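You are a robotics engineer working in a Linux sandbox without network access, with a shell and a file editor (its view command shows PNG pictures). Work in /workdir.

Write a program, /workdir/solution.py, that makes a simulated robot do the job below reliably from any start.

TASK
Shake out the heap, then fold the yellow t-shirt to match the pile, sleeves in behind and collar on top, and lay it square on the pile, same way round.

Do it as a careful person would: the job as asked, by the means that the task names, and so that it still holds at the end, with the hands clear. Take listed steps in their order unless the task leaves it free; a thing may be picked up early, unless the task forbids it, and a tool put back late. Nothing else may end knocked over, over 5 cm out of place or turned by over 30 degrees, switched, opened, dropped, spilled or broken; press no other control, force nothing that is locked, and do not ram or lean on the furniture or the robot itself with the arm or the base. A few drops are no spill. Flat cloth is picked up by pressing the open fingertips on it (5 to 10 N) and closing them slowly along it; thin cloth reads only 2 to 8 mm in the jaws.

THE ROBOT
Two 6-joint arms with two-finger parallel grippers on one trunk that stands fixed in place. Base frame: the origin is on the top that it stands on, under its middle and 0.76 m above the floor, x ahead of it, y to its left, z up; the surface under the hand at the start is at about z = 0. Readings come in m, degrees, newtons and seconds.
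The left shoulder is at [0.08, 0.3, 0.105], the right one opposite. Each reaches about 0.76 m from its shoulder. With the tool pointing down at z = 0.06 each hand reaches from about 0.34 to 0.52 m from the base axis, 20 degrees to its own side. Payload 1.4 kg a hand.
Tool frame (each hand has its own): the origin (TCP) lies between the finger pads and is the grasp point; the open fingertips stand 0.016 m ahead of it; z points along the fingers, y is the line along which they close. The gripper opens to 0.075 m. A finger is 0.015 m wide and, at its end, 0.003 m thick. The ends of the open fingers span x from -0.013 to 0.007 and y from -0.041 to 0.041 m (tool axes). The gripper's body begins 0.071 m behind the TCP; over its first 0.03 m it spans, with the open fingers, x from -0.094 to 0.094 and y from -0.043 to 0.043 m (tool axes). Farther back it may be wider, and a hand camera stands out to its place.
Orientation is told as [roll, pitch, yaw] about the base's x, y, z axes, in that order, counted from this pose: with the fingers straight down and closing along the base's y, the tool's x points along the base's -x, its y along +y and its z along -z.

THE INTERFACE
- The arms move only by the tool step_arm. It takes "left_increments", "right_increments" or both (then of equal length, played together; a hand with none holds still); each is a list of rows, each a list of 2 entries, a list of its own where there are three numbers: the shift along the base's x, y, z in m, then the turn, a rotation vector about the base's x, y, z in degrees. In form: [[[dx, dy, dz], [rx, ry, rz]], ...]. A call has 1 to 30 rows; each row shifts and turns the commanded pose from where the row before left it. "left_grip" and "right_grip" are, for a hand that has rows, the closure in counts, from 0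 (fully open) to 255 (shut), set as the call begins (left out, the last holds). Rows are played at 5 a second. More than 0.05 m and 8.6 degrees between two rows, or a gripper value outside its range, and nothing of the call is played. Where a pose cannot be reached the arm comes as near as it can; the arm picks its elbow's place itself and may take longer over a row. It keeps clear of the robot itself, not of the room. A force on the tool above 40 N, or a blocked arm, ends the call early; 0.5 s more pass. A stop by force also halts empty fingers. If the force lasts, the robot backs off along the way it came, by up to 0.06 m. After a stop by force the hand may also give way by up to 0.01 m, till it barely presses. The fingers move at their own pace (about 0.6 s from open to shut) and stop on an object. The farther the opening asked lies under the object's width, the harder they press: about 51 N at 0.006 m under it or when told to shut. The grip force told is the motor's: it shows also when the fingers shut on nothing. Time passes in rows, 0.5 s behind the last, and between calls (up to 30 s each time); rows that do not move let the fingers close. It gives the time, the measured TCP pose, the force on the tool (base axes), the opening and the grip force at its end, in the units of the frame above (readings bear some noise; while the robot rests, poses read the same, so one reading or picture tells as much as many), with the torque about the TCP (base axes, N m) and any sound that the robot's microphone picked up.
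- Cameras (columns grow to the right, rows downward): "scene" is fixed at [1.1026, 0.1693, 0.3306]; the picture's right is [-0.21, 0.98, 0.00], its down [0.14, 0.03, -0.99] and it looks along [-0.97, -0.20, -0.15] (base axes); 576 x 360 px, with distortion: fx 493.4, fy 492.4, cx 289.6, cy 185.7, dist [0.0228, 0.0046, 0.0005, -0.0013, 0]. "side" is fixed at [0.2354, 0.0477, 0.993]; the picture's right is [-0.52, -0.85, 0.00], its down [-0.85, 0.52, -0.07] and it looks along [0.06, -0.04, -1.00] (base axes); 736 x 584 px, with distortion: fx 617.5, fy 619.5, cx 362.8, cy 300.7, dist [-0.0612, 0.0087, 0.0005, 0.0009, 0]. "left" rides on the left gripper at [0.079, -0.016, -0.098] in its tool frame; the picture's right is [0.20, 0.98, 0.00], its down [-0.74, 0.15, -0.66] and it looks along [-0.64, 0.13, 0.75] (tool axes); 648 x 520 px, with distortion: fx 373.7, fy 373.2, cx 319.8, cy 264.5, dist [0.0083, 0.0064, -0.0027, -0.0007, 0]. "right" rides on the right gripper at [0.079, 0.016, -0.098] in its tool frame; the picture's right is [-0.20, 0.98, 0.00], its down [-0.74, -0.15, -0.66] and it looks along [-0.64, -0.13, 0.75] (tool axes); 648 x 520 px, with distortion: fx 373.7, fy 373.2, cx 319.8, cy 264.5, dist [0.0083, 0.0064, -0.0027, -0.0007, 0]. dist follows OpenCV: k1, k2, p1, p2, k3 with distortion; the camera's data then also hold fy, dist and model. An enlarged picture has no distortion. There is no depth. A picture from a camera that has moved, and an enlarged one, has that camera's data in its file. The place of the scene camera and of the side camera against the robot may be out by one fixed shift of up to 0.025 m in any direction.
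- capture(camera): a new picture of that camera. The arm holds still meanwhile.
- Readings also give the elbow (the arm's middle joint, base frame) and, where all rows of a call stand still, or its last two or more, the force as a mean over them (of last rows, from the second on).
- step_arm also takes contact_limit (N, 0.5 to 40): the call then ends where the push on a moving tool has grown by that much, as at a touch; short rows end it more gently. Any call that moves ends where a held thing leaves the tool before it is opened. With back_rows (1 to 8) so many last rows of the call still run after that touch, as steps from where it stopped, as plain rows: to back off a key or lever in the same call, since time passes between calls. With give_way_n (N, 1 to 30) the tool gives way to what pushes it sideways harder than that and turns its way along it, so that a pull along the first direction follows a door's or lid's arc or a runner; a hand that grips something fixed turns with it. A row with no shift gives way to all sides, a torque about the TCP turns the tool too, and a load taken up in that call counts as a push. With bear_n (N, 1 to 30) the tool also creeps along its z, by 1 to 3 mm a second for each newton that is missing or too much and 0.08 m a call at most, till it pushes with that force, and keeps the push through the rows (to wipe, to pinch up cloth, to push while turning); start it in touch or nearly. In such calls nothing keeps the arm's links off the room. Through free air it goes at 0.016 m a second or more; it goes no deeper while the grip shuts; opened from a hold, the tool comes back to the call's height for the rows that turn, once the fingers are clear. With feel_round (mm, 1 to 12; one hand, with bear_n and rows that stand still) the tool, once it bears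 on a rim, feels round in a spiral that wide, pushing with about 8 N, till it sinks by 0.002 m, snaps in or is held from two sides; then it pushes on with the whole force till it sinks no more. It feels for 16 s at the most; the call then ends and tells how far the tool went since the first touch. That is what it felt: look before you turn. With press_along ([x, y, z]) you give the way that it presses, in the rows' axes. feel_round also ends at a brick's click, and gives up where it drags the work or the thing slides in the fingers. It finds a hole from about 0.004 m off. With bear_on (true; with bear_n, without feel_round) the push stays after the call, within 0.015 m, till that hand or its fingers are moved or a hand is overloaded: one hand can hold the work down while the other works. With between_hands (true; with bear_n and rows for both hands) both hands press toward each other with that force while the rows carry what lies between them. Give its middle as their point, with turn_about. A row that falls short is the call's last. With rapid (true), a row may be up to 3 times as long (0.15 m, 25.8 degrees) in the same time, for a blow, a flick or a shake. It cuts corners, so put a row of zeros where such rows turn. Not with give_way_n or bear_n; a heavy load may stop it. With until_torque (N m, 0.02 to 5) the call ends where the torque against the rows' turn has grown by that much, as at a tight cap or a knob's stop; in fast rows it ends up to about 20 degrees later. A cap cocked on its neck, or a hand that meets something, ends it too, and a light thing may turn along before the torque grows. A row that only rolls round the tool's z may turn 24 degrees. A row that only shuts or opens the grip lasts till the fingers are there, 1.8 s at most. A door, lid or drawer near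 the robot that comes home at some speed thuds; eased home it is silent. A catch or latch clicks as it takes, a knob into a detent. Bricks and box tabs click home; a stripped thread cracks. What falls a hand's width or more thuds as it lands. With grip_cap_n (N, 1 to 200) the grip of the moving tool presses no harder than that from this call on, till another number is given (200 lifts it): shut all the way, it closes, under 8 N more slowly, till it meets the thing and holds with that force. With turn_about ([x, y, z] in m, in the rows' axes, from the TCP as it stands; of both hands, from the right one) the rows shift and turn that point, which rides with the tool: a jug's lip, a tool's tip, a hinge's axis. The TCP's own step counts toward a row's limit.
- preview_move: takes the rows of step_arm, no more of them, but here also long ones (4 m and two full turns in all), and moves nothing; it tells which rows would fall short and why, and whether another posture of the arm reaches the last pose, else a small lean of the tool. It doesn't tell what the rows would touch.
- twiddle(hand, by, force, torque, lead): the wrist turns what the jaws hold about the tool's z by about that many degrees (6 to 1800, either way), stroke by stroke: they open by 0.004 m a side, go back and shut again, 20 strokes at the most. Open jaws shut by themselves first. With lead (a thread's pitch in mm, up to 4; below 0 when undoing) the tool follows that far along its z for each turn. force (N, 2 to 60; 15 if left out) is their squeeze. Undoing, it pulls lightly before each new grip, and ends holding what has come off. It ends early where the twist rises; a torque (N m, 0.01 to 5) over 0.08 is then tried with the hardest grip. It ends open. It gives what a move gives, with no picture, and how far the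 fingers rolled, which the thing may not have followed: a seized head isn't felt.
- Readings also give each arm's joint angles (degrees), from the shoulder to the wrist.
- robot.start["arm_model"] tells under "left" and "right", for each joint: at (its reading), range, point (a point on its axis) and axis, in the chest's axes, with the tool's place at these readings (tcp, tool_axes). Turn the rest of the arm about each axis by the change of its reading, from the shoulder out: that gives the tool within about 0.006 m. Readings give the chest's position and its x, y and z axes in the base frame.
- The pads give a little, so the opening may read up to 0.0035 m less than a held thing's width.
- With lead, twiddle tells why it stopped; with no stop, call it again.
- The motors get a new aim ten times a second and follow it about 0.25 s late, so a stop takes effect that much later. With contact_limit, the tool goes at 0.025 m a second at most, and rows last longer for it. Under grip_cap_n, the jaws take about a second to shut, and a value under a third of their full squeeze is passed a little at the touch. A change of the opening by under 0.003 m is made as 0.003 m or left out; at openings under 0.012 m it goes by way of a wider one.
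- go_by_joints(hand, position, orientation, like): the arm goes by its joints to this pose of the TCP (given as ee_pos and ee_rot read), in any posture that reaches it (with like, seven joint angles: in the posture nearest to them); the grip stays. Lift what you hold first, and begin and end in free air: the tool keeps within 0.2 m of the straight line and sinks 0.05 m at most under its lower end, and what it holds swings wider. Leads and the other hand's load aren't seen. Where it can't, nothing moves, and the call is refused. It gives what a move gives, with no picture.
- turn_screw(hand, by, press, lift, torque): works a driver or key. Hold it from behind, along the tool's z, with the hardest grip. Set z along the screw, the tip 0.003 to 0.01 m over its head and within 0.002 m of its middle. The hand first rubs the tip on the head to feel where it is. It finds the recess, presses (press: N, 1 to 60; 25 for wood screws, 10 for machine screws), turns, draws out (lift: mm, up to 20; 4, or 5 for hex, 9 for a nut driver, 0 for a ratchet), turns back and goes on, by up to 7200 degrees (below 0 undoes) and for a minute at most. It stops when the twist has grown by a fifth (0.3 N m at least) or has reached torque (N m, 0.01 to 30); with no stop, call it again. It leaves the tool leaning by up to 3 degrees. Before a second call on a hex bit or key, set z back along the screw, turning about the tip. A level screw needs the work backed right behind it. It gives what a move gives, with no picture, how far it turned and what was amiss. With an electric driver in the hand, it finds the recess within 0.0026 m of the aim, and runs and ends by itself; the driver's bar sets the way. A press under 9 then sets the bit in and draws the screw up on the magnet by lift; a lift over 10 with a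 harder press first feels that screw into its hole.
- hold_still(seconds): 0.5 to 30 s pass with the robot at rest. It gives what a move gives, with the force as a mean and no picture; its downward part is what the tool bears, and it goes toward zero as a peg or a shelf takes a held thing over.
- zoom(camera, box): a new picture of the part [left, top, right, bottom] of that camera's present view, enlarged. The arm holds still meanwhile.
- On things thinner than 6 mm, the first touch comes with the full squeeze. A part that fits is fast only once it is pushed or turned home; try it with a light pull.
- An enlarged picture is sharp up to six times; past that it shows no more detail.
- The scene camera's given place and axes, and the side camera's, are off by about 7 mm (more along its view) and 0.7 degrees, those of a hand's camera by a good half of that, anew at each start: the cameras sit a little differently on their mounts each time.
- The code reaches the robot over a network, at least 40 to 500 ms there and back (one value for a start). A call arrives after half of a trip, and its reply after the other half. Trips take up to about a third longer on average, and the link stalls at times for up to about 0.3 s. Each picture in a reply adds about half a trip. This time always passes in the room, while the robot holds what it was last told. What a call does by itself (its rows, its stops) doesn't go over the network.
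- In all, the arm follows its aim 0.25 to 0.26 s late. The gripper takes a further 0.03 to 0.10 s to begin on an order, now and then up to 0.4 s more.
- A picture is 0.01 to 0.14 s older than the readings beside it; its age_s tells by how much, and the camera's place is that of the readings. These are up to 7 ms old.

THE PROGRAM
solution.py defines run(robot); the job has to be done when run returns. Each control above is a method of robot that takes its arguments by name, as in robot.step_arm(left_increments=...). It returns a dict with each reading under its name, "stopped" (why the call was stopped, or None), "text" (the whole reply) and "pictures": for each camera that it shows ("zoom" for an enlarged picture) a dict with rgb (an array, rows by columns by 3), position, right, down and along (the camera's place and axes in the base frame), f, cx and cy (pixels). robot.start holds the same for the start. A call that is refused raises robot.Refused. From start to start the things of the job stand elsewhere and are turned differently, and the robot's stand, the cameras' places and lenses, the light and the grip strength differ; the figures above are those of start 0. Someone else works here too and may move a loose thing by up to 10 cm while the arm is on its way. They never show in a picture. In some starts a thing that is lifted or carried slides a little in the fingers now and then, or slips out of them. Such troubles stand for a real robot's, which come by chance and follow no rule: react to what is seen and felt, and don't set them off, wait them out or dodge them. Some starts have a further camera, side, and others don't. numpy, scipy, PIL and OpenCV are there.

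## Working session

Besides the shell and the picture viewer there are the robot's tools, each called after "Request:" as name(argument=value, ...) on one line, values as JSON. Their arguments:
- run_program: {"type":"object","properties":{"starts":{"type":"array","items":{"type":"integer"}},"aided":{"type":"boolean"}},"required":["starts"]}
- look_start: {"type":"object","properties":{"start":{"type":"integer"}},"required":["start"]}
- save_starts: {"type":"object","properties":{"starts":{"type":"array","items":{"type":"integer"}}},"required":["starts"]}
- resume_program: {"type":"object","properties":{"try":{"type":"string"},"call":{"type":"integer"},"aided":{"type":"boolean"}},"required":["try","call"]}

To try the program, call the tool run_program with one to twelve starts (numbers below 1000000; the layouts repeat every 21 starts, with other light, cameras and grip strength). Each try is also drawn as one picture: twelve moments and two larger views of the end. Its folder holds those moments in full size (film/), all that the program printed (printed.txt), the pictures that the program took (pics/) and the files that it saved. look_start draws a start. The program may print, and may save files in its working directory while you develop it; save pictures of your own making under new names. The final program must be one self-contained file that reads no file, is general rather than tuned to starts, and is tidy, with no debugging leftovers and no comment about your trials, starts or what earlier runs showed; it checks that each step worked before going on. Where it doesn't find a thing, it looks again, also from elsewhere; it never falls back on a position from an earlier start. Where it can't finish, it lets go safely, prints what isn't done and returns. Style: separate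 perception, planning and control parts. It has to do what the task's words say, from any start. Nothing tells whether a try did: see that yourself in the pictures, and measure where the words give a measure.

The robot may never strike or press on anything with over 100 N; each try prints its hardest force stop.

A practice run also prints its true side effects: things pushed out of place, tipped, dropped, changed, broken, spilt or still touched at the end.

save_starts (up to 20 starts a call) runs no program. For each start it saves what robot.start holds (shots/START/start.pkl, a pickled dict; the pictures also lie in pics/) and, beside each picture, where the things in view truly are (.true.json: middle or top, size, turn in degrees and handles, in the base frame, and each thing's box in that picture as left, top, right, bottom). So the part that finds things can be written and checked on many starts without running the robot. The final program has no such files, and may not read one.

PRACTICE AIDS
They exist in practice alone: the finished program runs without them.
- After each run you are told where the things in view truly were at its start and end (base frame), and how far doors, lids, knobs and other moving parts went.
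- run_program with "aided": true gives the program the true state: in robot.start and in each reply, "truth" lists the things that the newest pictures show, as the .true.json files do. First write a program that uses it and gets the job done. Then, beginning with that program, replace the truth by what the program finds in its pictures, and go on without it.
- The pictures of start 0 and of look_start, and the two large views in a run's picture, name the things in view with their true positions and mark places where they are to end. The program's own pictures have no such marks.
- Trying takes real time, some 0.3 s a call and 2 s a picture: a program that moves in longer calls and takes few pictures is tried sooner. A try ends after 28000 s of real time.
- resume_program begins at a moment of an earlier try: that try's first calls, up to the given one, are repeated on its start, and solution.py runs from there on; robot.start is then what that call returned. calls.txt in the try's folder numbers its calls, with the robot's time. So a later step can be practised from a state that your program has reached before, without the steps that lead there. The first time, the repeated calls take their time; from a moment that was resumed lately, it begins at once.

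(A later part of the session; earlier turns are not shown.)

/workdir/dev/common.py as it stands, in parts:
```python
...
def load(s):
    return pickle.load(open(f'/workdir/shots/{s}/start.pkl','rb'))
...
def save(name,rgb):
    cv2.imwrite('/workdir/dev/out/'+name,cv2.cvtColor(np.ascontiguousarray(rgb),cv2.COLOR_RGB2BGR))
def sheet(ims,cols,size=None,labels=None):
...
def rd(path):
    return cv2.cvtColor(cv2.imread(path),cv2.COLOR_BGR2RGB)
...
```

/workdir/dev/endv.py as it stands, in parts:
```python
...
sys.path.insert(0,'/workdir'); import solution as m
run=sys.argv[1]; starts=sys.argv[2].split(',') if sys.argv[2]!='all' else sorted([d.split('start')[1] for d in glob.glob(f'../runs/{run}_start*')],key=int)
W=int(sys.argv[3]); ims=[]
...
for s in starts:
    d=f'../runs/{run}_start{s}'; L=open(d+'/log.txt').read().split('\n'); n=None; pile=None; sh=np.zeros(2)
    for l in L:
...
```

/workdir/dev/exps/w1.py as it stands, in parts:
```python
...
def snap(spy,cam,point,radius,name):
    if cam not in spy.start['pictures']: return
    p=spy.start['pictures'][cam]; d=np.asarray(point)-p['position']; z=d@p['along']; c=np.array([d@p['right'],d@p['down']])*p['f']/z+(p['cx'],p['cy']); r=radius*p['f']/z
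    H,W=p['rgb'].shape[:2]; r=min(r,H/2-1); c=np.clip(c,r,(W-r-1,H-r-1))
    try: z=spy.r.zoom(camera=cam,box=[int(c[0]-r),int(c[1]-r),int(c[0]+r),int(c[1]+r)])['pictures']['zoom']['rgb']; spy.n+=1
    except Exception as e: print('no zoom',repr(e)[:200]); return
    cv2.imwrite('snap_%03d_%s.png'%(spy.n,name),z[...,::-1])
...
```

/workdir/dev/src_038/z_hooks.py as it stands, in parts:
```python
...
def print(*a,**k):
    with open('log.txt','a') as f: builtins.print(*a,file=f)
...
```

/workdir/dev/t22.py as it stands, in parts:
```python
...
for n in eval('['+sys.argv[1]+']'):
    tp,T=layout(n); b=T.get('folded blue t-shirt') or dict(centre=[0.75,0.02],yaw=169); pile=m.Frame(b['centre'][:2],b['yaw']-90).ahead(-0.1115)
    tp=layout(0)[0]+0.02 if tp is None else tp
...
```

View /workdir/dev/out/m.png

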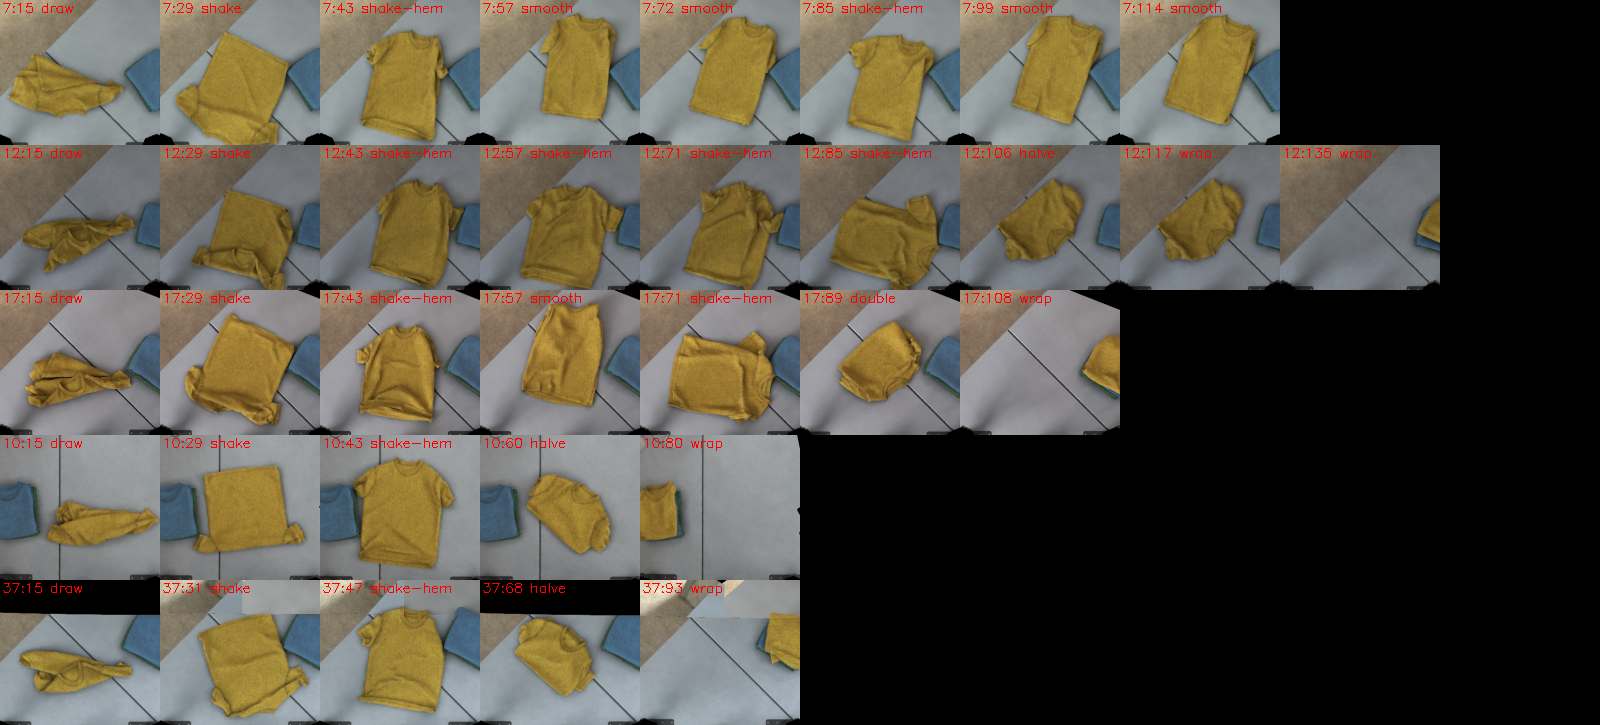

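```bash
cd /workdir/dev; cat > t23.py <<'E'
import sys,glob,re,os
from plib2 import *
print('no side:',[s for s in sorted(int(d.split('/')[-1]) for d in glob.glob('../shots/*')) if 'side' not in load(s)['pictures']], len(glob.glob('../shots/*')))
ims=[]
for tag in ['039_start7','039_start12','039_start17','039_start37','036_start0','036_start3','036_start13','036_start35']:
    d='../runs/'+tag; fs=sorted(glob.glob(d+'/pics/*side.png')); im=rd(fs[3]); cv2.putText(im,tag,(4,24),0,0.9,(255,0,0),2); ims.append(im)
    L=open(d+'/log.txt').read(); print(tag,re.findall(r'find_pile (.*)',L)[:4],eval(L.split('END ')[1]).get('folded blue t-shirt',{}).get('centre'))
save('m.png',sheet(ims,4,(400,320)))
E
python3 t23.py; rm -f log.txt
```

```text
no side: [] 48
039_start7 [] [0.342, -0.329, 0.031]
039_start12 ['[([0.298,-0.471],76.0),0.5938,0.0013,True]', '[([0.322,-0.486],73.9),1.0,0.004,True]', '[([0.299,-0.472],76.2),0.625,0.0014,True]', '[([0.32,-0.486],73.6),1.0,0.0041,True]'] [0.325, -0.364, 0.031]
039_start17 ['[([0.3,-0.411],58.0),0.8906,0.0018,True]', '[([0.298,-0.411],58.5),1.0,0.0017,True]'] [0.359, -0.322, 0.031]
039_start37 ['[([0.363,-0.383],63.5),0.9609,0.0023,True]', '[([0.378,-0.408],65.0),0.875,0.0015,True]'] [0.43, -0.29, 0.031]
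036_start0 [] [0.313, -0.337, 0.031]
036_start3 ['[([0.319,-0.415],31.3),0.9062,0.0015,True]'] [0.418, -0.363, 0.031]
036_start13 ['[([0.221,-0.422],42.0),0.6953,0.0015,True]', '[([0.217,-0.434],40.2),1.0,0.004,True]'] [0.309, -0.342, 0.031]
036_start35 ['[([0.723,-0.118],78.7),0.7578,0.0017,True]'] [0.752, -0.008, 0.031]
```

View /workdir/dev/out/m.png

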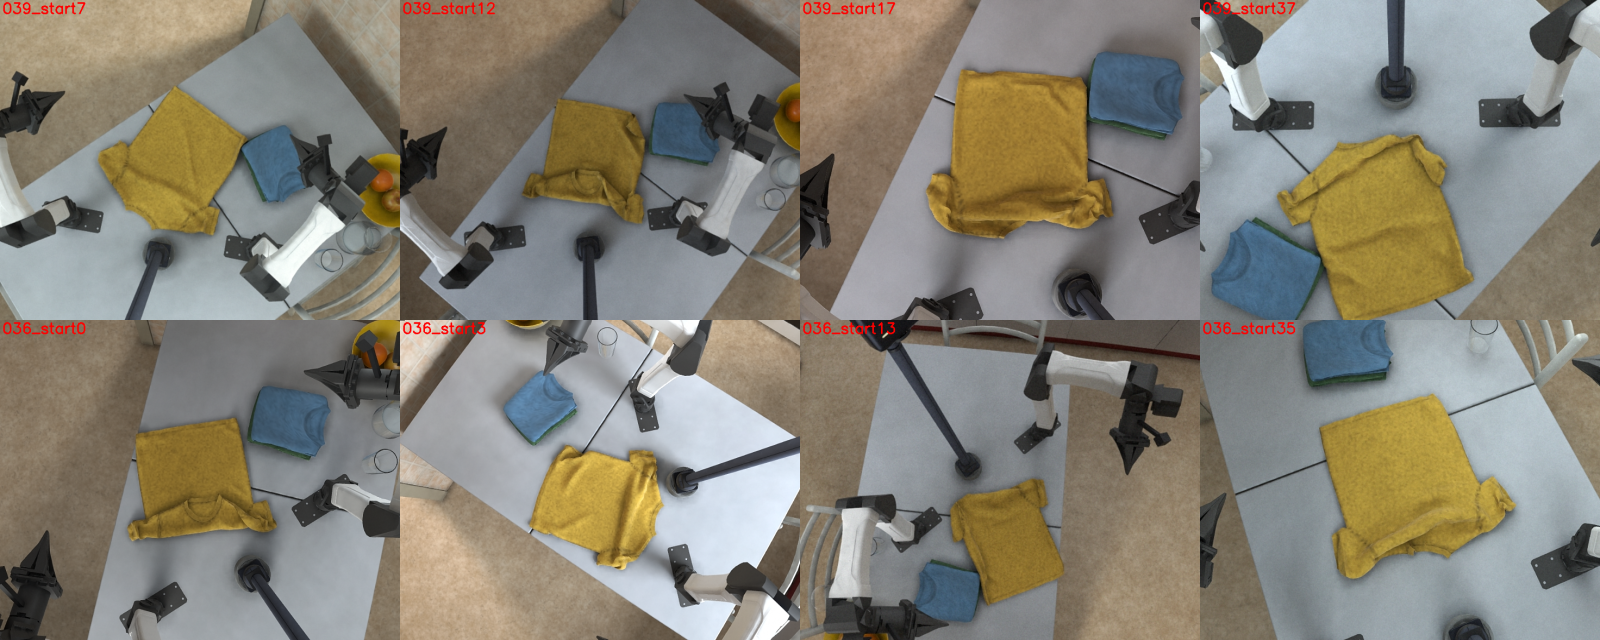

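```bash
cd /workdir/dev; wc -l src/*.py exps/w1.py; cat src/a_geometry.py
```

```text
  223 src/a_geometry.py
  628 src/b_perception.py
  527 src/c_planning.py
  220 src/d_control.py
  224 src/e_job.py
   92 src/z_hooks.py
   34 exps/w1.py
 1948 total
"""Shake out a heaped t-shirt, fold it like those on the pile and lay it on the pile.

The parts, in order: geometry, the arms' model, perception, planning, control and the job.
Lengths are in metres and angles in degrees, in the base frame unless told otherwise.
"""
import itertools
import math
from collections import namedtuple

import cv2
import numpy as np
from scipy import ndimage, optimize
from scipy.spatial.transform import Rotation


# ======================================================================================
# Geometry
# ======================================================================================

def vec(*values):
    return np.array(values, float)


def unit(angle):
    return vec(math.cos(math.radians(angle)), math.sin(math.radians(angle)))


def angle_of(v):
    return math.degrees(math.atan2(v[1], v[0]))


def wrap(angle):
    return (angle + 180.0) % 360.0 - 180.0


def at(xy, z):
    return vec(xy[0], xy[1], z)


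def norm(v):
    return np.linalg.norm(v, axis=-1)


def about(axis, angle):
    """Rotation matrices about x, y or z (0, 1, 2), one for each angle."""
    a = np.radians(np.asarray(angle, float))
    i, j = (axis + 1) % 3, (axis + 2) % 3
    m = np.zeros(a.shape + (3, 3))
    m[..., axis, axis] = 1
    m[..., i, i] = m[..., j, j] = np.cos(a)
    m[..., j, i] = np.sin(a)
    m[..., i, j] = -np.sin(a)
    return m


def resample(points, step):
    """Evenly spaced points along a polyline."""
    points = np.asarray(points, float)
    run_length = np.r_[0, np.cumsum(norm(np.diff(points, axis=0)))]
    s = np.linspace(0, run_length[-1], max(2, int(run_length[-1] / step) + 1))
    return np.stack([np.interp(s, run_length, c) for c in points.T], -1)


class Frame:
    """A place and a direction on the table: u runs along the direction, t to its left."""

    def __init__(self, origin, angle):
        self.origin, self.angle = np.asarray(origin, float), float(angle)
        self.axes = np.stack([unit(angle), unit(angle + 90)])

    def world(self, ut):
        return self.origin + np.asarray(ut, float) @ self.axes

    def local(self, xy):
        return (np.asarray(xy, float) - self.origin) @ self.axes.T

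    def ahead(self, u):
        return Frame(self.world((u, 0)), self.angle)


# ======================================================================================
# The arms' model
# ======================================================================================

HANDS = ("left", "right")
SIDE, OTHER_HAND = {"left": 1, "right": -1}, {"left": "right", "right": "left"}
BASE = {hand: vec(0.06, 0.3 * SIDE[hand]) for hand in HANDS}
POST = vec(-0.04, 0)
DOWN = np.diag([-1.0, 1.0, -1.0])
TIP = vec(-0.003, 0, 0.016)                 # the fingertips, from the TCP (tool axes)
CAMERA, CAMERA_SLANT = vec(0.082, 0, -0.114), 40     # from the fingertips; its lean toward them
WRIST_TO_TIP = vec(0.041, 0, 0.1823)
SHOULDER, UPPER_ARM, FOREARM, WRIST_LINK, ELBOW_BEND = (0.02, 0.105), 0.264, 0.2522, 0.074, 13.75
FULL_REACH = 0.71
JOINT_LIMITS = np.array([[-140, 140], [-80, 118], [24, 170], [-88, 88], [-88, 88], [-118, 118]])
LOOK_JOINTS = {"left": vec(34, -16, 92, 82, -53, -112), "right": vec(-34, -16, 92, 82, 53, 112)}

# Balls (x, y, z, radius) that stand for the upper arm, the forearm, the wrist and the gripper.
ARM_BALLS = (
    [(-0.15, 0, 0, 0.036), (-0.1, 0, 0, 0.036), (-0.05, 0, 0, 0.036), (0, 0.038, 0, 0.038), (0, -0.038, 0, 0.038)],
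    [(-0.2, 0.035, 0.04, 0.03), (-0.2, -0.035, 0.04, 0.03), (-0.155, 0, 0.04, 0.034), (-0.11, 0, 0.038, 0.036),
     (-0.06, 0, 0.012, 0.032), (-0.005, 0.035, 0, 0.022), (-0.005, -0.035, 0, 0.022)],
    [(-0.025, 0, 0.076, 0.026), (0.015, 0, 0.09, 0.019), (0, 0, 0.035, 0.024)],
    [(-0.041, 0, -0.158, 0.025), (-0.041, 0, -0.117, 0.025), (-0.1, 0, -0.104, 0.015), (-0.01, 0.042, -0.092, 0.013),
     (-0.01, -0.042, -0.092, 0.013), (-0.045, 0.022, -0.048, 0.01), (-0.045, -0.022, -0.048, 0.01),
     (0, 0.02, -0.01, 0.012), (0, -0.02, -0.01, 0.012), (0.04, 0, -0.11, 0.012), (0.086, 0, -0.117, 0.02)])
BALL_RADII = np.array([ball[3] for part in ARM_BALLS for ball in part])

Pose = namedtuple("Pose", "tip rot")


def attitude(heading, tilt=0.0, roll=0.0):
    """The tool's axes. The fingers close across the heading; tilt leans them along it."""
    return about(2, heading) @ about(1, -np.asarray(tilt)) @ about(0, roll) @ DOWN


def bearing(hand, point):
    return angle_of(point[:2] - BASE[hand])


def joints_for(hand, tip, rot):
    """Joint angles for one pose or an array of them, and how far they are from their limits."""
    wrist = tip - rot @ WRIST_TO_TIP
    dx, dy = wrist[..., 0] - BASE[hand][0], wrist[..., 1] - BASE[hand][1]
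    swing, radius = np.degrees(np.arctan2(dy, dx)), np.hypot(dx, dy)
    local = about(2, -swing) @ rot
    yaw = np.degrees(np.arcsin(np.clip(local[..., 1, 2], -1, 1)))
    pitch = np.arctan2(-local[..., 2, 2], local[..., 0, 2])
    rest = about(2, -yaw) @ about(1, -np.degrees(pitch)) @ local
    roll = np.degrees(np.arctan2(rest[..., 2, 1], rest[..., 1, 1]))
    out = radius - WRIST_LINK * np.cos(pitch) - SHOULDER[0]
    up = wrist[..., 2] + WRIST_LINK * np.sin(pitch) - SHOULDER[1]
    cosine = (out ** 2 + up ** 2 - UPPER_ARM ** 2 - FOREARM ** 2) / (2 * UPPER_ARM * FOREARM)
    bend = np.arccos(np.clip(cosine, -1, 1))
    shoulder = np.degrees(np.arctan2(out, up)
                          - np.arctan2(FOREARM * np.sin(bend), UPPER_ARM + FOREARM * np.cos(bend)))
    elbow = np.degrees(bend) + ELBOW_BEND
    q = np.stack([swing, shoulder, elbow, np.degrees(pitch) + 90 - shoulder - elbow, yaw, roll], -1)
    margin = np.minimum(q - JOINT_LIMITS[:, 0], JOINT_LIMITS[:, 1] - q).min(-1)
    margin = np.where(cosine > 1, -15 - 50 * (cosine - 1), margin)
    return q, np.minimum(margin, 1000 * (radius - 0.07))


def links(hand, q):
    """The places and axes of the elbow's, the forearm's and the wrist's far ends, and the tool's pose."""
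    swing, shoulder, elbow, flex, yaw, roll = np.moveaxis(q, -1, 0)
    place = at(BASE[hand], 0) + about(2, swing) @ vec(SHOULDER[0], 0, SHOULDER[1])
    frames = []
    for length, pitch in ((UPPER_ARM, shoulder - 90), (FOREARM, shoulder + elbow - ELBOW_BEND - 90),
                          (WRIST_LINK, shoulder + elbow + flex - 90)):
        axes = about(2, swing) @ about(1, pitch)
        place = place + length * axes[..., 0]
        frames.append(Pose(place, axes))
    rot = axes @ about(2, yaw) @ about(0, roll) @ about(1, 90)
    return frames + [Pose(place + rot @ WRIST_TO_TIP, rot)]


def balls(hand, tip, rot):
    """The middles of the balls that stand for an arm, in the order of BALL_RADII."""
    frames = links(hand, joints_for(hand, tip, rot)[0])[:3] + [Pose(tip, rot)]
    return np.concatenate([place[..., None, :] + np.array(part)[:, :3] @ np.swapaxes(axes, -1, -2)
                           for (place, axes), part in zip(frames, ARM_BALLS)], -2)


def clearance(left, right):
    """The gap between the two arms, from their balls."""
    gaps = norm(left[..., :, None, :] - right[..., None, :, :]) - BALL_RADII[:, None] - BALL_RADII
    return gaps.min((-1, -2))


def from_foot(hand, point):
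    return np.hypot(norm(point[..., :2] - BASE[hand]), np.maximum(point[..., 2] - 0.09, 0))


def strain(hand, tip, rot, floor=0.0):
    """Zero for a pose that is well in reach, with the gripper's body clear of the arms' feet,
    of the post between the arms and of what lies under it; else how far the pose is from that."""
    camera = tip + rot @ CAMERA
    body = tip + rot @ vec(-0.02, 0, -0.12)
    lowest = tip[..., 2] - 0.087 * rot[..., 2, 2] - 0.094 * np.abs(rot[..., 2, 0]) - 0.043 * np.abs(rot[..., 2, 1])
    intrusion = np.maximum.reduce([0.125 - from_foot(hand, camera), 0.16 - from_foot(hand, body),
                                   0.1 - from_foot(OTHER_HAND[hand], camera), 0.13 - from_foot(OTHER_HAND[hand], body),
                                   0.085 - norm(camera[..., :2] - POST),
                                   0.13 - norm(body[..., :2] - POST),
                                   floor + 0.004 - lowest])
    return np.maximum(4 - joints_for(hand, tip, rot)[1], 0) + 300 * np.maximum(intrusion, 0)


def leant(hand, tip, rot):
    """The pose, with the tool leant toward or away from the arm's foot by as little as it needs."""
    if joints_for(hand, tip, rot)[1] >= 4:
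        return Pose(tip, rot)
    b = bearing(hand, tip)
    leans = np.arange(-40, 141.0)
    rots = about(2, b) @ about(1, -leans) @ about(2, -b) @ rot
    return Pose(tip, rots[(np.minimum(joints_for(hand, tip, rots)[1], 4) - 0.01 * np.abs(leans)).argmax()])


def highest(hand, place, wished):
    """The wished height, or as much of it as the arm reaches over that place."""
    out = norm(place - BASE[hand]) - SHOULDER[0]
    return min(wished, SHOULDER[1] + math.sqrt(max(FULL_REACH ** 2 - (out + 0.02) ** 2, 0.0)))


def finger_bodies(pose, opening):
    """Points whose convex hulls hold the two fingers and the front of the gripper."""
    sections = ((0.0185, (-0.013, 0.009), 0.005), (-0.05, (-0.022, 0.019), 0.021), (-0.07, (-0.025, 0.021), 0.024))
    parts = [[(x, side * (opening / 2 + y), z) for z, xs, wide in sections for x in xs for y in (-0.002, wide)]
             for side in (1, -1)]
    parts.append([(x, y, z) for x in (-0.02, 0.024) for y in (-0.047, 0.047) for z in (-0.069, -0.085)])
    return [pose.tip + (np.array(part) - TIP) @ pose.rot.T for part in parts]


def arm_bodies(hand, pose):
    """Points whose convex hulls hold an arm's links, its gripper and its camera."""
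    elbow, flex, wrist, _ = (link.tip for link in links(hand, joints_for(hand, *pose)[0]))
    shoulder = at(BASE[hand], SHOULDER[1])
    palm, camera = (pose.tip + pose.rot @ p for p in (vec(0, 0, -0.1), CAMERA))
    ball = np.array([d for d in np.ndindex(3, 3, 3) if d != (1, 1, 1)]) - 1.0
    ball /= norm(ball)[:, None]
    rods = ((shoulder, elbow, 0.06), (elbow, flex, 0.06), (flex, wrist, 0.06), (wrist, palm, 0.065),
            (palm, camera, 0.03))
    return [np.vstack([start + radius * ball, end + radius * ball]) for start, end, radius in rods]
```

```bash
cd /workdir/dev; cat src/b_perception.py | head -520
```

```text
# ======================================================================================
# Perception
# ======================================================================================

CELL = 0.002                                # the maps' grid; rows run along x, columns along y
MAP_ORIGIN, MAP_SHAPE = vec(-0.1, -0.7), (540, 700)
CLOTH_Z, STRIP_Z, FOLDED_Z = 0.004, 0.009, 0.013     # how high the cloth's edges lie, fold by fold

# Half the shirt's outline: u from the collar's tips toward the hem, t from the middle.
TOP_EDGE = [(0.015, 0), (0.012, 0.035), (0.0, 0.054), (0.010, 0.064), (0.037, 0.137)]
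SLEEVE = [(0.037, 0.137), (0.066, 0.195), (0.102, 0.252), (0.188, 0.207), (0.185, 0.168)]
BODY = [(0.185, 0.168), (0.45, 0.153), (0.45, 0)]
SHIRT_LENGTH, HEM_HALF = BODY[1]
FOLDED = TOP_EDGE[:4] + [(0.022, 0.093), (0.213, 0.083), (0.222, 0.074), (0.223, 0)]
FOLDED_LENGTH, FOLDED_WIDTH, PILE_TOP = 0.223, 0.186, 0.042
FOLDED_MIDDLE = vec(FOLDED_LENGTH / 2, 0)

STRIP_HALF = 0.081, 0.077                   # at the collar and at the hem

COLLAR_SHOWS, FRONT_SHOWS, HEM_SHOWS = 2.65, 0.052, 1.4
PILE_BERTH = 0.035

UNSEEN, OTHER, TABLE, SHIRT, PILE_BLUE, PILE_GREEN = range(6)


def mirrored(half):
    """Both halves of an outline that begins or ends on the middle line."""
    half = np.array(half, float)
    return np.vstack([half[::-1] * (1, -1), half])


SHIRT_OUTLINE = resample(mirrored(TOP_EDGE + SLEEVE[1:] + BODY[1:]), 0.006)
FOLDED_OUTLINE = resample(mirrored(FOLDED), 0.006)


def cell_of(xy):
    return (np.asarray(xy) - MAP_ORIGIN) / CELL


def place_of(cells):
    return np.asarray(cells) * CELL + MAP_ORIGIN


MAP_PLACES = place_of(np.moveaxis(np.indices(MAP_SHAPE), 0, -1)).astype(np.float32)


def sample(grid, xy):
    """A map's values at these places."""
    cells = np.moveaxis(cell_of(xy), -1, 0)
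    return ndimage.map_coordinates(grid, cells, order=1, mode="nearest", output=np.float32)


def disc(radius):
    return cv2.getStructuringElement(cv2.MORPH_ELLIPSE, (2 * radius + 1,) * 2)


def grown(mask, radius):
    return cv2.dilate(mask.astype(np.uint8), disc(radius)) > 0


def opened(mask, radius):
    return cv2.morphologyEx(mask.astype(np.uint8), cv2.MORPH_OPEN, disc(radius)) > 0


def closed(mask, radius):
    return cv2.morphologyEx(mask.astype(np.uint8), cv2.MORPH_CLOSE, disc(radius)) > 0


def depth_in(mask):
    """The distance from a mask's border in cells: positive inside, negative outside."""
    inside = cv2.distanceTransform(mask.astype(np.uint8), cv2.DIST_L2, 5)
    outside = cv2.distanceTransform((~mask).astype(np.uint8), cv2.DIST_L2, 5)
    return np.clip(np.where(mask, inside - 0.5, 0.5 - outside), -1e3, 1e3)


def border_of(mask):
    """The outer border of a mask's largest patch, as (row, column), in order."""
    contours = cv2.findContours(mask.astype(np.uint8), cv2.RETR_EXTERNAL, cv2.CHAIN_APPROX_NONE)[0]
    return max(contours, key=cv2.contourArea)[:, 0, ::-1].astype(float)


def classify(rgb):
    """What each pixel shows, by its colour against the grey of the table."""
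    log = np.log(cv2.GaussianBlur(rgb, (0, 0), 0.7).astype(np.float32) + 6)
    red, yellow, light = log[..., 0] - log[..., 1], log[..., 1] - log[..., 2], log[..., 1]
    grey = (np.abs(red) < 0.15) & (yellow > -0.22) & (yellow < 0.12) & (light > math.log(95))
    if grey.mean() > 0.03:
        red, yellow = red - np.median(red[grey]), yellow - np.median(yellow[grey])
    labels = np.full(light.shape, OTHER, np.uint8)
    labels[(np.abs(red) < 0.09) & (red + yellow < 0.13) & (yellow > -0.14)] = TABLE
    labels[(red < -0.2) & (yellow < -0.1)] = PILE_BLUE
    labels[(red < -0.17) & (yellow > 0.05)] = PILE_GREEN
    labels[(yellow > 0.58) & (red > 0.02) & (red < 0.5) & (yellow > 1.9 * red)] = SHIRT
    return labels


class View:
    """One picture, with the geometry that lays it on the table."""

    def __init__(self, name, picture, bodies=(), shift=(0, 0)):
        self.name, self.rgb = name, picture["rgb"]
        self.position = np.asarray(picture["position"], float)
        self.axes = np.array([picture[k] for k in ("right", "down", "along")], float)
        self.focal = vec(picture["f"], picture.get("fy") or picture["f"])
        self.centre = vec(picture["cx"], picture["cy"])
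        dist = picture.get("dist")
        self.dist = np.zeros(5) if dist is None else np.asarray(dist, float)
        self.labels = classify(self.rgb)
        for body in bodies:
            self._hide(body)
        self.position = self.position + at(shift, 0)

    def _hide(self, body):
        """Marks what a part of the robot may cover as unseen, unless it is plainly cloth."""
        body = body[(body - self.position) @ self.axes[2] > 0.02]
        if len(body) > 2:
            cover = np.zeros(self.labels.shape, np.uint8)
            cv2.fillConvexPoly(cover, cv2.convexHull(self.pixels(body).astype(np.int32)), 1)
            self.labels[(cover > 0) & (self.labels < SHIRT)] = UNSEEN

    def camera(self, change=None):
        """The camera's place and axes after a small turn (degrees) and shift."""
        if change is None:
            return self.position, self.axes
        turn = Rotation.from_rotvec(change[:3], degrees=True).as_matrix()
        return self.position + change[3:], self.axes @ turn.T

    def pixels(self, points, change=None):
        position, axes = self.camera(change)
        d = (points - position) @ axes.T
        depth = np.maximum(d[..., 2], 1e-3)
        x, y = np.clip(d[..., 0] / depth, -3, 3), np.clip(d[..., 1] / depth, -3, 3)
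        k1, k2, p1, p2, _ = self.dist
        r2 = x * x + y * y
        scale = 1 + k1 * r2 + k2 * r2 * r2
        return np.stack([x * scale + 2 * p1 * x * y + p2 * (r2 + 2 * x * x),
                         y * scale + 2 * p2 * x * y + p1 * (r2 + 2 * y * y)], -1) * self.focal + self.centre

    def rays(self, pixels):
        matrix = np.array([[self.focal[0], 0, self.centre[0]], [0, self.focal[1], self.centre[1]], [0, 0, 1]])
        flat = cv2.undistortPoints(np.asarray(pixels, float).reshape(-1, 1, 2), matrix, self.dist)[:, 0]
        return np.c_[flat, np.ones(len(flat))]

    def ground(self, rays, z, change=None):
        position, axes = self.camera(change)
        d = rays @ axes
        return position + d * ((z - position[2]) / np.minimum(d[:, 2], -0.05))[:, None]

    def laid(self, image, z, smooth=False):
        """An image of this picture's size, laid on the map at this height."""
        step = 10
        coarse = place_of(np.moveaxis(np.indices(np.array(MAP_SHAPE) // step), 0, -1) * step + (step - 1) / 2)
        uv = self.pixels(np.dstack([coarse, np.full(coarse.shape[:2], z)])).astype(np.float32)
        uv = cv2.resize(uv, MAP_SHAPE[::-1], interpolation=cv2.INTER_LINEAR)
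        return cv2.remap(image, uv[..., 0], uv[..., 1], cv2.INTER_LINEAR if smooth else cv2.INTER_NEAREST)

    def steepness(self):
        """For each cell of the map, the sine of the angle under which the camera sees it."""
        return self.position[2] / np.hypot(norm(MAP_PLACES - self.position[:2]), self.position[2])


def patch_near(mask, place, least_area):
    """The patch of a mask that lies nearest to a place, or None."""
    count, index, stats, centres = cv2.connectedComponentsWithStats(opened(mask, 1).astype(np.uint8))
    large = [k for k in range(1, count) if stats[k, cv2.CC_STAT_AREA] * CELL ** 2 >= least_area]
    if not large:
        return None
    return index == min(large, key=lambda k: norm(place_of(centres[k, ::-1]) - place))


def shirt_in(labels, place):
    """The shirt's silhouette on a map of labels: the yellow patch near the place, holes filled."""
    patch = patch_near(closed(labels == SHIRT, 2), place, 0.006)
    if patch is None or norm(MAP_PLACES[patch].mean(0) - place) > 0.42:
        return None
    return ndimage.binary_fill_holes(patch)


def align(views, place, z):
    """Corrects the hand cameras' poses so that all views agree on the shirt's outline."""
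    marks = []
    for view in views:
        labels = view.laid(view.labels, z)
        shirt = shirt_in(labels, place)
        if shirt is None:
            continue
        known = ~grown(labels == UNSEEN, 3)
        border = border_of(shirt).astype(int)
        border = border[known[tuple(border.T)]][::4]
        if len(border) > 15:
            rays = view.rays(view.pixels(np.c_[place_of(border), np.full(len(border), z)]))
            marks.append((view, rays, depth_in(shirt) * CELL, known.astype(np.float32)))
    loose = [view for view, *_ in marks if view.name in HANDS]
    if len(marks) < 2:
        return
    spread = vec(2.5, 2.5, 2.5, 0.006, 0.006, 0.006)

    def misfit(x, scale):
        change = {view: x[6 * k:6 * k + 6] * spread for k, view in enumerate(loose)}
        terms = [x]
        for view, rays, _, _ in marks:
            points = view.ground(rays, z, change.get(view))
            for other, _, depth, known in marks:
                if other is not view:
                    position, axes = other.camera(change.get(other))
                    seen_at = other.ground((points - position) @ axes.T, z)[:, :2]
                    gap = (sample(depth, seen_at) - CELL / 2) / scale
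                    terms.append(np.arctan(gap) * sample(known, seen_at))
        return np.concatenate(terms)

    x = np.zeros(6 * len(loose))
    for scale in (0.02, 0.005):
        x = optimize.least_squares(misfit, x + 1e-3, args=(scale,), max_nfev=10,
                                   jac=lambda x, scale: slopes(misfit, x, scale)).x
    for k, view in enumerate(loose):
        view.position, view.axes = view.camera(x[6 * k:6 * k + 6] * spread)


def slopes(function, x, *args):
    here = function(x, *args)
    return np.stack([(function(x + 0.02 * e, *args) - here) / 0.02 for e in np.eye(len(x))], -1)


class Scene:
    """The views of one moment, merged into a map of the table."""

    def __init__(self, views, place, z=CLOTH_Z):
        self.views, self.z = views, z
        self.labels, self.light = self.merged(z)
        self.shirt = shirt_in(self.labels, place)
        if self.shirt is not None:
            self.depth = depth_in(self.shirt) * CELL
            self.points = MAP_PLACES[self.shirt].astype(float)
            self.centre, self.area = self.points.mean(0), len(self.points) * CELL ** 2
            self.border = place_of(border_of(self.shirt))
            self.seen = sample(grown(self.labels == UNSEEN, 3), self.border) < 0.5

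    def merged(self, z):
        """Labels and brightness at this height, each cell from the view that sees it best."""
        labels, light = np.zeros(MAP_SHAPE, np.uint8), np.zeros(MAP_SHAPE, np.float32)
        best = np.zeros(MAP_SHAPE)
        for view in self.views:
            own = view.laid(view.labels, z)
            merit = np.where(own == UNSEEN, 0, view.steepness() + (view.name == "side"))
            better = merit > best
            labels[better], best[better] = own[better], merit[better]
            light[better] = view.laid(view.rgb.mean(2).astype(np.float32), z, smooth=True)[better]
        return labels, light

    def whole(self):
        return self.shirt is not None and self.seen.mean() > 0.985


def smooth_border(scene):
    """The silhouette's border in even steps of one cell."""
    border = ndimage.gaussian_filter1d(scene.border, 1.0, axis=0, mode="wrap")
    return resample(np.vstack([border, border[:1]]), CELL)[:-1]


Corner = namedtuple("Corner", "merit place inward edges")


def corners_of(scene, reach=0.028):
    """The silhouette's sharp corners, best first: (merit, place, inward direction, its two edges)."""
    border, n = smooth_border(scene), int(reach / CELL)
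    back, ahead = np.roll(border, n, 0) - border, np.roll(border, -n, 0) - border
    cosine = (back * ahead).sum(1) / (norm(back) * norm(ahead) + 1e-9)
    crooked = np.zeros(len(border))
    for sign, chord in ((1, back), (-1, ahead)):
        for k in range(3, n - 1, 2):
            d = np.roll(border, sign * k, 0) - border
            off = np.abs(d[:, 0] * chord[:, 1] - d[:, 1] * chord[:, 0]) / (norm(chord) + 1e-9)
            crooked = np.maximum(crooked, off)
    convex = sample(scene.depth, border + (back + ahead) / 3) > 0
    seen = sample(grown(scene.labels == UNSEEN, 4), border) < 0.5
    merit = np.minimum(cosine, 0.05) - 90 * crooked + 6 * norm(border - scene.centre)
    peaks = (cosine == ndimage.maximum_filter1d(cosine, n, mode="wrap")) & (cosine > -0.7) & convex & seen
    found = []
    for i in np.flatnonzero(peaks):
        edges = back[i] / norm(back[i]), ahead[i] / norm(ahead[i])
        found.append(Corner(merit[i], border[i], angle_of(edges[0] + edges[1]), [angle_of(e) for e in edges]))
    return sorted(found, key=lambda corner: -corner.merit)


Collar = namedtuple("Collar", "frame merit front")


def inward_along(scene, border):
    """For each place of the silhouette's border, the direction into the cloth."""
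    onward = np.roll(border, -2, 0) - np.roll(border, 2, 0)
    inward = onward[:, ::-1] * (1, -1) / (norm(onward)[:, None] + 1e-9)
    return inward * np.sign(np.mean(sample(scene.depth, border + 0.006 * inward)))


def find_collar(scene, expected=None):
    """The stretch of the silhouette's border that is most like the collar: a hollow arc between
    two tips, with a seam behind it. Less will do where it is expected."""
    border, shade = smooth_border(scene), shade_of(scene.light, scene.shirt)
    inward = inward_along(scene, border)
    middle = (np.roll(border, 6, 0) + np.roll(border, -6, 0)) / 2
    pointed = np.clip(((middle - border) * inward).sum(1) / 0.005, 0, 1)
    seams = np.array([sample(shade, border + d * inward) for d in np.arange(0.009, 0.0165, 0.0015)])
    best = (-math.inf, None)
    for length in range(44, 64, 2):
        index = (np.arange(len(border))[:, None] + np.arange(length + 1)) % len(border)
        arcs = border[index] - border[index[:, :1]]
        width = norm(arcs[:, -1])[:, None] + 1e-9
        along = arcs[:, -1] / width
        across = along[:, ::-1] * (1, -1)
        across *= np.sign((across * inward[index[:, length // 2]]).sum(1))[:, None]
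        bow = 1 - (2 * np.einsum("npi,ni->np", arcs, along) / width - 1) ** 2
        offset = np.einsum("npi,ni->np", arcs, across)
        hollow = (offset * bow).sum(1) / ((bow * bow).sum(1) + 1e-9)
        rough = (offset - hollow[:, None] * bow).std(1)
        seam = np.percentile(seams[:, index[:, 7:-7]], 35, axis=2).max(0)
        merit = (np.clip(seam / 0.03, -1, 1.3) + np.minimum(hollow / 0.01, 1) - np.maximum(hollow - 0.022, 0) / 0.01
                 + 0.6 * (pointed[index[:, 0]] + pointed[index[:, -1]]) - rough / 0.003)
        if expected is not None:
            merit += np.clip(2 - norm(border[index[:, length // 2]] - expected) / 0.04, 0, 1)
        i = merit.argmax()
        if merit[i] > best[0]:
            best = (merit[i], Frame(border[index[i, [0, -1]]].mean(0), angle_of(across[i])))
    merit, frame = best
    return Collar(frame, merit, neckline_strength(shade, frame))


# A straight stretch of the border. merit: how like the hem it is; ends: left and right, looking into the cloth.
Edge = namedtuple("Edge", "merit ends")


def find_edges(scene, collar):
    """The border's straight stretches of about the hem's length, the one most like the hem first."""
    border, shade = smooth_border(scene), shade_of(scene.light, scene.shirt)
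    inward = inward_along(scene, border)
    polygon = cv2.approxPolyDP(border.astype(np.float32), 0.006, True)[:, 0]
    edges = []
    for first, last in itertools.permutations([norm(border - p).argmin() for p in polygon], 2):
        index = (first + np.arange((last - first) % len(border) + 1)) % len(border)
        ends = border[[first, last]]
        length, chord = norm(ends[1] - ends[0]), Frame(ends[0], angle_of(ends[1] - ends[0]))
        crooked = np.abs(chord.local(border[index])[:, 1]).max()
        if not 0.2 < length < 0.36 or crooked > 0.03 or len(index) * CELL > 1.2 * length:
            continue
        sense = 1 if inward[index].sum(0) @ chord.axes[1] > 0 else -1
        into = sense * chord.axes[1]
        beyond = border[[first - 18, (last + 18) % len(border)]] - ends
        turns = np.degrees(np.arctan2(beyond @ into, (beyond @ chord.axes[0]) * (-1, 1)))
        stitch = max(np.median(sample(shade, border[index[5:-5]] + d * into)) for d in np.arange(0.009, 0.014, 0.0015))
        merit = (np.clip(turns / 80, -1, 1).sum() - abs(length - 0.29) / 0.2 - crooked / 0.04
                 + 0.5 * np.clip(stitch / 0.02, 0, 1))
        if collar.merit > COLLAR_SHOWS:
            merit += np.clip((collar.frame.local(ends.mean(0))[0] - 0.27) / 0.08, -2, 0.5)
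        edges.append(Edge(merit, ends[::sense]))
    return sorted(edges, key=lambda edge: -edge.merit)


Folded = namedtuple("Folded", "frame seen misfit sure")


def find_folded(mask, hidden, light, angles=range(0, 360, 30)):
    """A folded shirt's frame, the share of its outline that is seen, the misfit there, and
    whether its neckline bears the direction out."""
    depth, known = depth_in(mask) * CELL, (~grown(hidden, 3)).astype(np.float32)

    def frame_at(x):
        return Frame(Frame(x[:2] * 0.01, x[2] * 3).world(-FOLDED_MIDDLE), x[2] * 3)

    def gaps(x):
        outline = frame_at(x).world(FOLDED_OUTLINE)
        seen = sample(known, outline)
        return np.r_[np.arctan(sample(depth, outline) / 0.008) * seen, 0.6 * (1 - seen)]

    shade, fits = shade_of(light, mask), []
    for angle in angles:
        fit = optimize.least_squares(gaps, vec(*MAP_PLACES[mask].mean(0) * 100, angle / 3),
                                     jac=lambda x: slopes(gaps, x), max_nfev=15)
        fits.append((fit.cost, frame_at(fit.x)))
    fits = [(cost, frame, neckline_strength(shade, frame)) for cost, frame in sorted(fits, key=lambda f: f[0])[:6]]
    _, frame, neckline = min(fits, key=lambda fit: fit[0] - 500 * min(fit[2], 0.04))
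    outline = frame.world(FOLDED_OUTLINE)
    seen = sample(known, outline) > 0.5
    misfit = np.abs(sample(depth, outline[seen])).mean() if seen.any() else math.inf
    return Folded(frame, seen.mean(), misfit, neckline > 0.025)


def find_pile(scene):
    """The pile's top shirt, or None."""
    labels, light = scene.merged(PILE_TOP - 0.004)
    top = patch_near(closed(labels == PILE_BLUE, 2), vec(0.35, 0), 0.012)
    if top is None:
        return None
    return find_folded(ndimage.binary_fill_holes(top), (labels == UNSEEN) | (labels == SHIRT), light)


def shade_of(light, mask, sizes=(0.8, 4)):
    """How much darker each cell of a garment is than the cloth around it; the sizes are in cells."""
    inner = (~grown(~mask, 2)).astype(np.float32)
    log = np.log(light + 5)
    near, far = (cv2.GaussianBlur(log * inner, (0, 0), s) / (cv2.GaussianBlur(inner, (0, 0), s) + 1e-4)
                 for s in sizes)
    return (far - near) * inner


def neckline_strength(shade, frame, asides=(-0.008, -0.004, 0, 0.004, 0.008)):
    """How plainly the deep front neckline shows below the collar's tips at this frame."""
    a = np.radians(np.linspace(-62, 62, 30))
    depth, width, aside = (g[..., None] for g in np.meshgrid(
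        np.arange(0.048, 0.076, 0.002), (0.056, 0.062, 0.068), asides))
    arcs = np.stack([depth * np.cos(a), width * np.sin(a) + aside], -1)
    return float(np.median(sample(shade, frame.world(arcs)), -1).max())


def border_place(scene, start, toward, length):
    """The place that far along the silhouette's border from a start."""
    border = smooth_border(scene)
    i = norm(border - start).argmin()
    sense = 1 if (border[(i + 8) % len(border)] - border[i - 8]) @ toward > 0 else -1
    return border[(i + sense * round(length / CELL)) % len(border)]


def inward_at(scene, place):
    """The direction in which one gets deepest into the silhouette from a place."""
    ways = np.array([unit(angle) for angle in range(0, 360, 15)])
    return ways[sample(scene.depth, place + 0.015 * ways).argmax()]


def filling(outline, step=0.01):
    """Points that fill an outline evenly."""
    outline = np.asarray(outline, np.float32)
    grid = np.stack(np.meshgrid(*(np.arange(lo + step / 2, hi, step)
                                  for lo, hi in zip(outline.min(0), outline.max(0)))), -1).reshape(-1, 2)
    return grid[[cv2.pointPolygonTest(outline, tuple(map(float, p)), False) > 0 for p in grid]]


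def strip_half(u):
    """Half the width that the shirt is to have once its sides are folded in."""
    return np.interp(u, (0, SHIRT_LENGTH), STRIP_HALF)


def extent(points, frame, side, stations):
    """How far points reach to one side of a frame's middle line, at stations along it."""
    u, t = frame.local(points).T
    return np.array([(side * t[np.abs(u - station) < 0.005]).max(initial=0) for station in stations])


def line_through(x, y):
    """The slope and the offset of the line that suits most of the points."""
    i, j = np.triu_indices(len(x), len(x) // 3)
    slope = np.median((y[j] - y[i]) / (x[j] - x[i]))
    return vec(slope, np.median(y - slope * x))


Laid = namedtuple("Laid", "frame length folded wide narrow whole rumpled")


def lying_length(scene, frame):
    u, t = frame.local(scene.points).T
    return min(u[np.abs(t - lane) < 0.012].max(initial=0) for lane in (-0.05, 0, 0.05))


def find_laid(scene, collar):
    """The shirt as it lies at full length: its frame and length; the sides that are folded in; for each
    side the most by which it is wider and narrower than its fold would be; the share of the body that
    is there; and how plainly wrinkles show down its middle. None if it lies too short for that."""
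    frame = Frame(collar.frame.origin, angle_of(scene.centre - collar.frame.origin))
    for _ in range(4):
        flank = np.arange(0.22, max(lying_length(scene, frame) - 0.045, 0.3), 0.005)
        slope = np.mean([side * line_through(flank, extent(scene.points, frame, side, flank))[0] for side in (1, -1)])
        frame = Frame(frame.origin, frame.angle + math.degrees(np.clip(slope, -0.2, 0.2)))
    if lying_length(scene, frame) < 0.36:
        return None
    folded = [side for side in (1, -1) if np.median(extent(scene.points, frame, side, flank)) < 0.122]
    for _ in range(2):
        stations = np.arange(0.04, max(lying_length(scene, frame), 0.36) - 0.045, 0.01)
        edges = {side: extent(scene.points, frame, side, stations) for side in (1, -1)}
        if folded:
            slope, aside = np.mean([side * line_through(stations, edges[side] - strip_half(stations))
                                    for side in folded], 0)
            aside += (len(folded) == 1) * np.clip(frame.local(collar.frame.origin)[1] - aside, -0.005, 0.005)
        else:
            slope, aside = np.median(((edges[1] - edges[-1]) / 2 / stations)[stations > 0.25]), 0
        frame = Frame(frame.world((0, aside)), frame.angle + math.degrees(slope))
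    length = lying_length(scene, frame)
    excess = {side: extent(scene.points, frame, side, stations) - strip_half(stations) for side in edges}
    u, t = BODY_FILLING.T
    body = BODY_FILLING[(u < length) & np.all([side * t < 0.07 for side in folded] + [u > 0], 0)]
    middle = filling(mirrored([(0.085, 0.1), (max(length, 0.36) - 0.04, 0.1)]), 0.004)
    return Laid(frame, length, folded, {side: over.max() for side, over in excess.items()},
                {side: -over.min() for side, over in excess.items()},
                np.mean(sample(scene.depth, frame.world(body)) > -0.004),
                np.percentile(np.abs(sample(shade_of(scene.light, scene.shirt, (1.5, 6)), frame.world(middle))), 97))


BODY_FILLING = filling(mirrored(TOP_EDGE[:4] + [(0.03, 0.1), (0.2, 0.145), (SHIRT_LENGTH, 0.135), (SHIRT_LENGTH, 0)]))
Package = namedtuple("Package", "frame length width stray misfit sure")


def find_package(scene, angle):
    """The folded shirt: its frame, set about its middle as that of the pile is; its size; the most by
    which anything sticks out; how far its outline is from that of the pile's shirts; and whether its
    neckline shows."""
    folded = find_folded(scene.shirt, scene.labels == UNSEEN, scene.light, [angle])
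    border = folded.frame.local(scene.border)
    low, high = np.percentile(border, (2, 98), axis=0)
    stray = np.abs(np.percentile(border, (0, 100), axis=0) - np.percentile(border, (5, 95), axis=0)).max()
    frame = Frame(folded.frame.world((low + high) / 2 - FOLDED_MIDDLE), folded.frame.angle)
    return Package(frame, *(high - low), stray, folded.misfit, folded.sure)


Halved = namedtuple("Halved", "frame length flanks crooked neckline")


def find_halved(scene, expected):
    """The shirt with its lower half behind its upper one, near the expected frame: its frame, set about
    its middle as that of the pile is; its length; how far its crease runs to each side of the collar;
    how crooked that is; and how plainly the neckline shows."""
    frame, lanes = expected, np.arange(-0.11, 0.111, 0.005)
    for _ in range(3):
```

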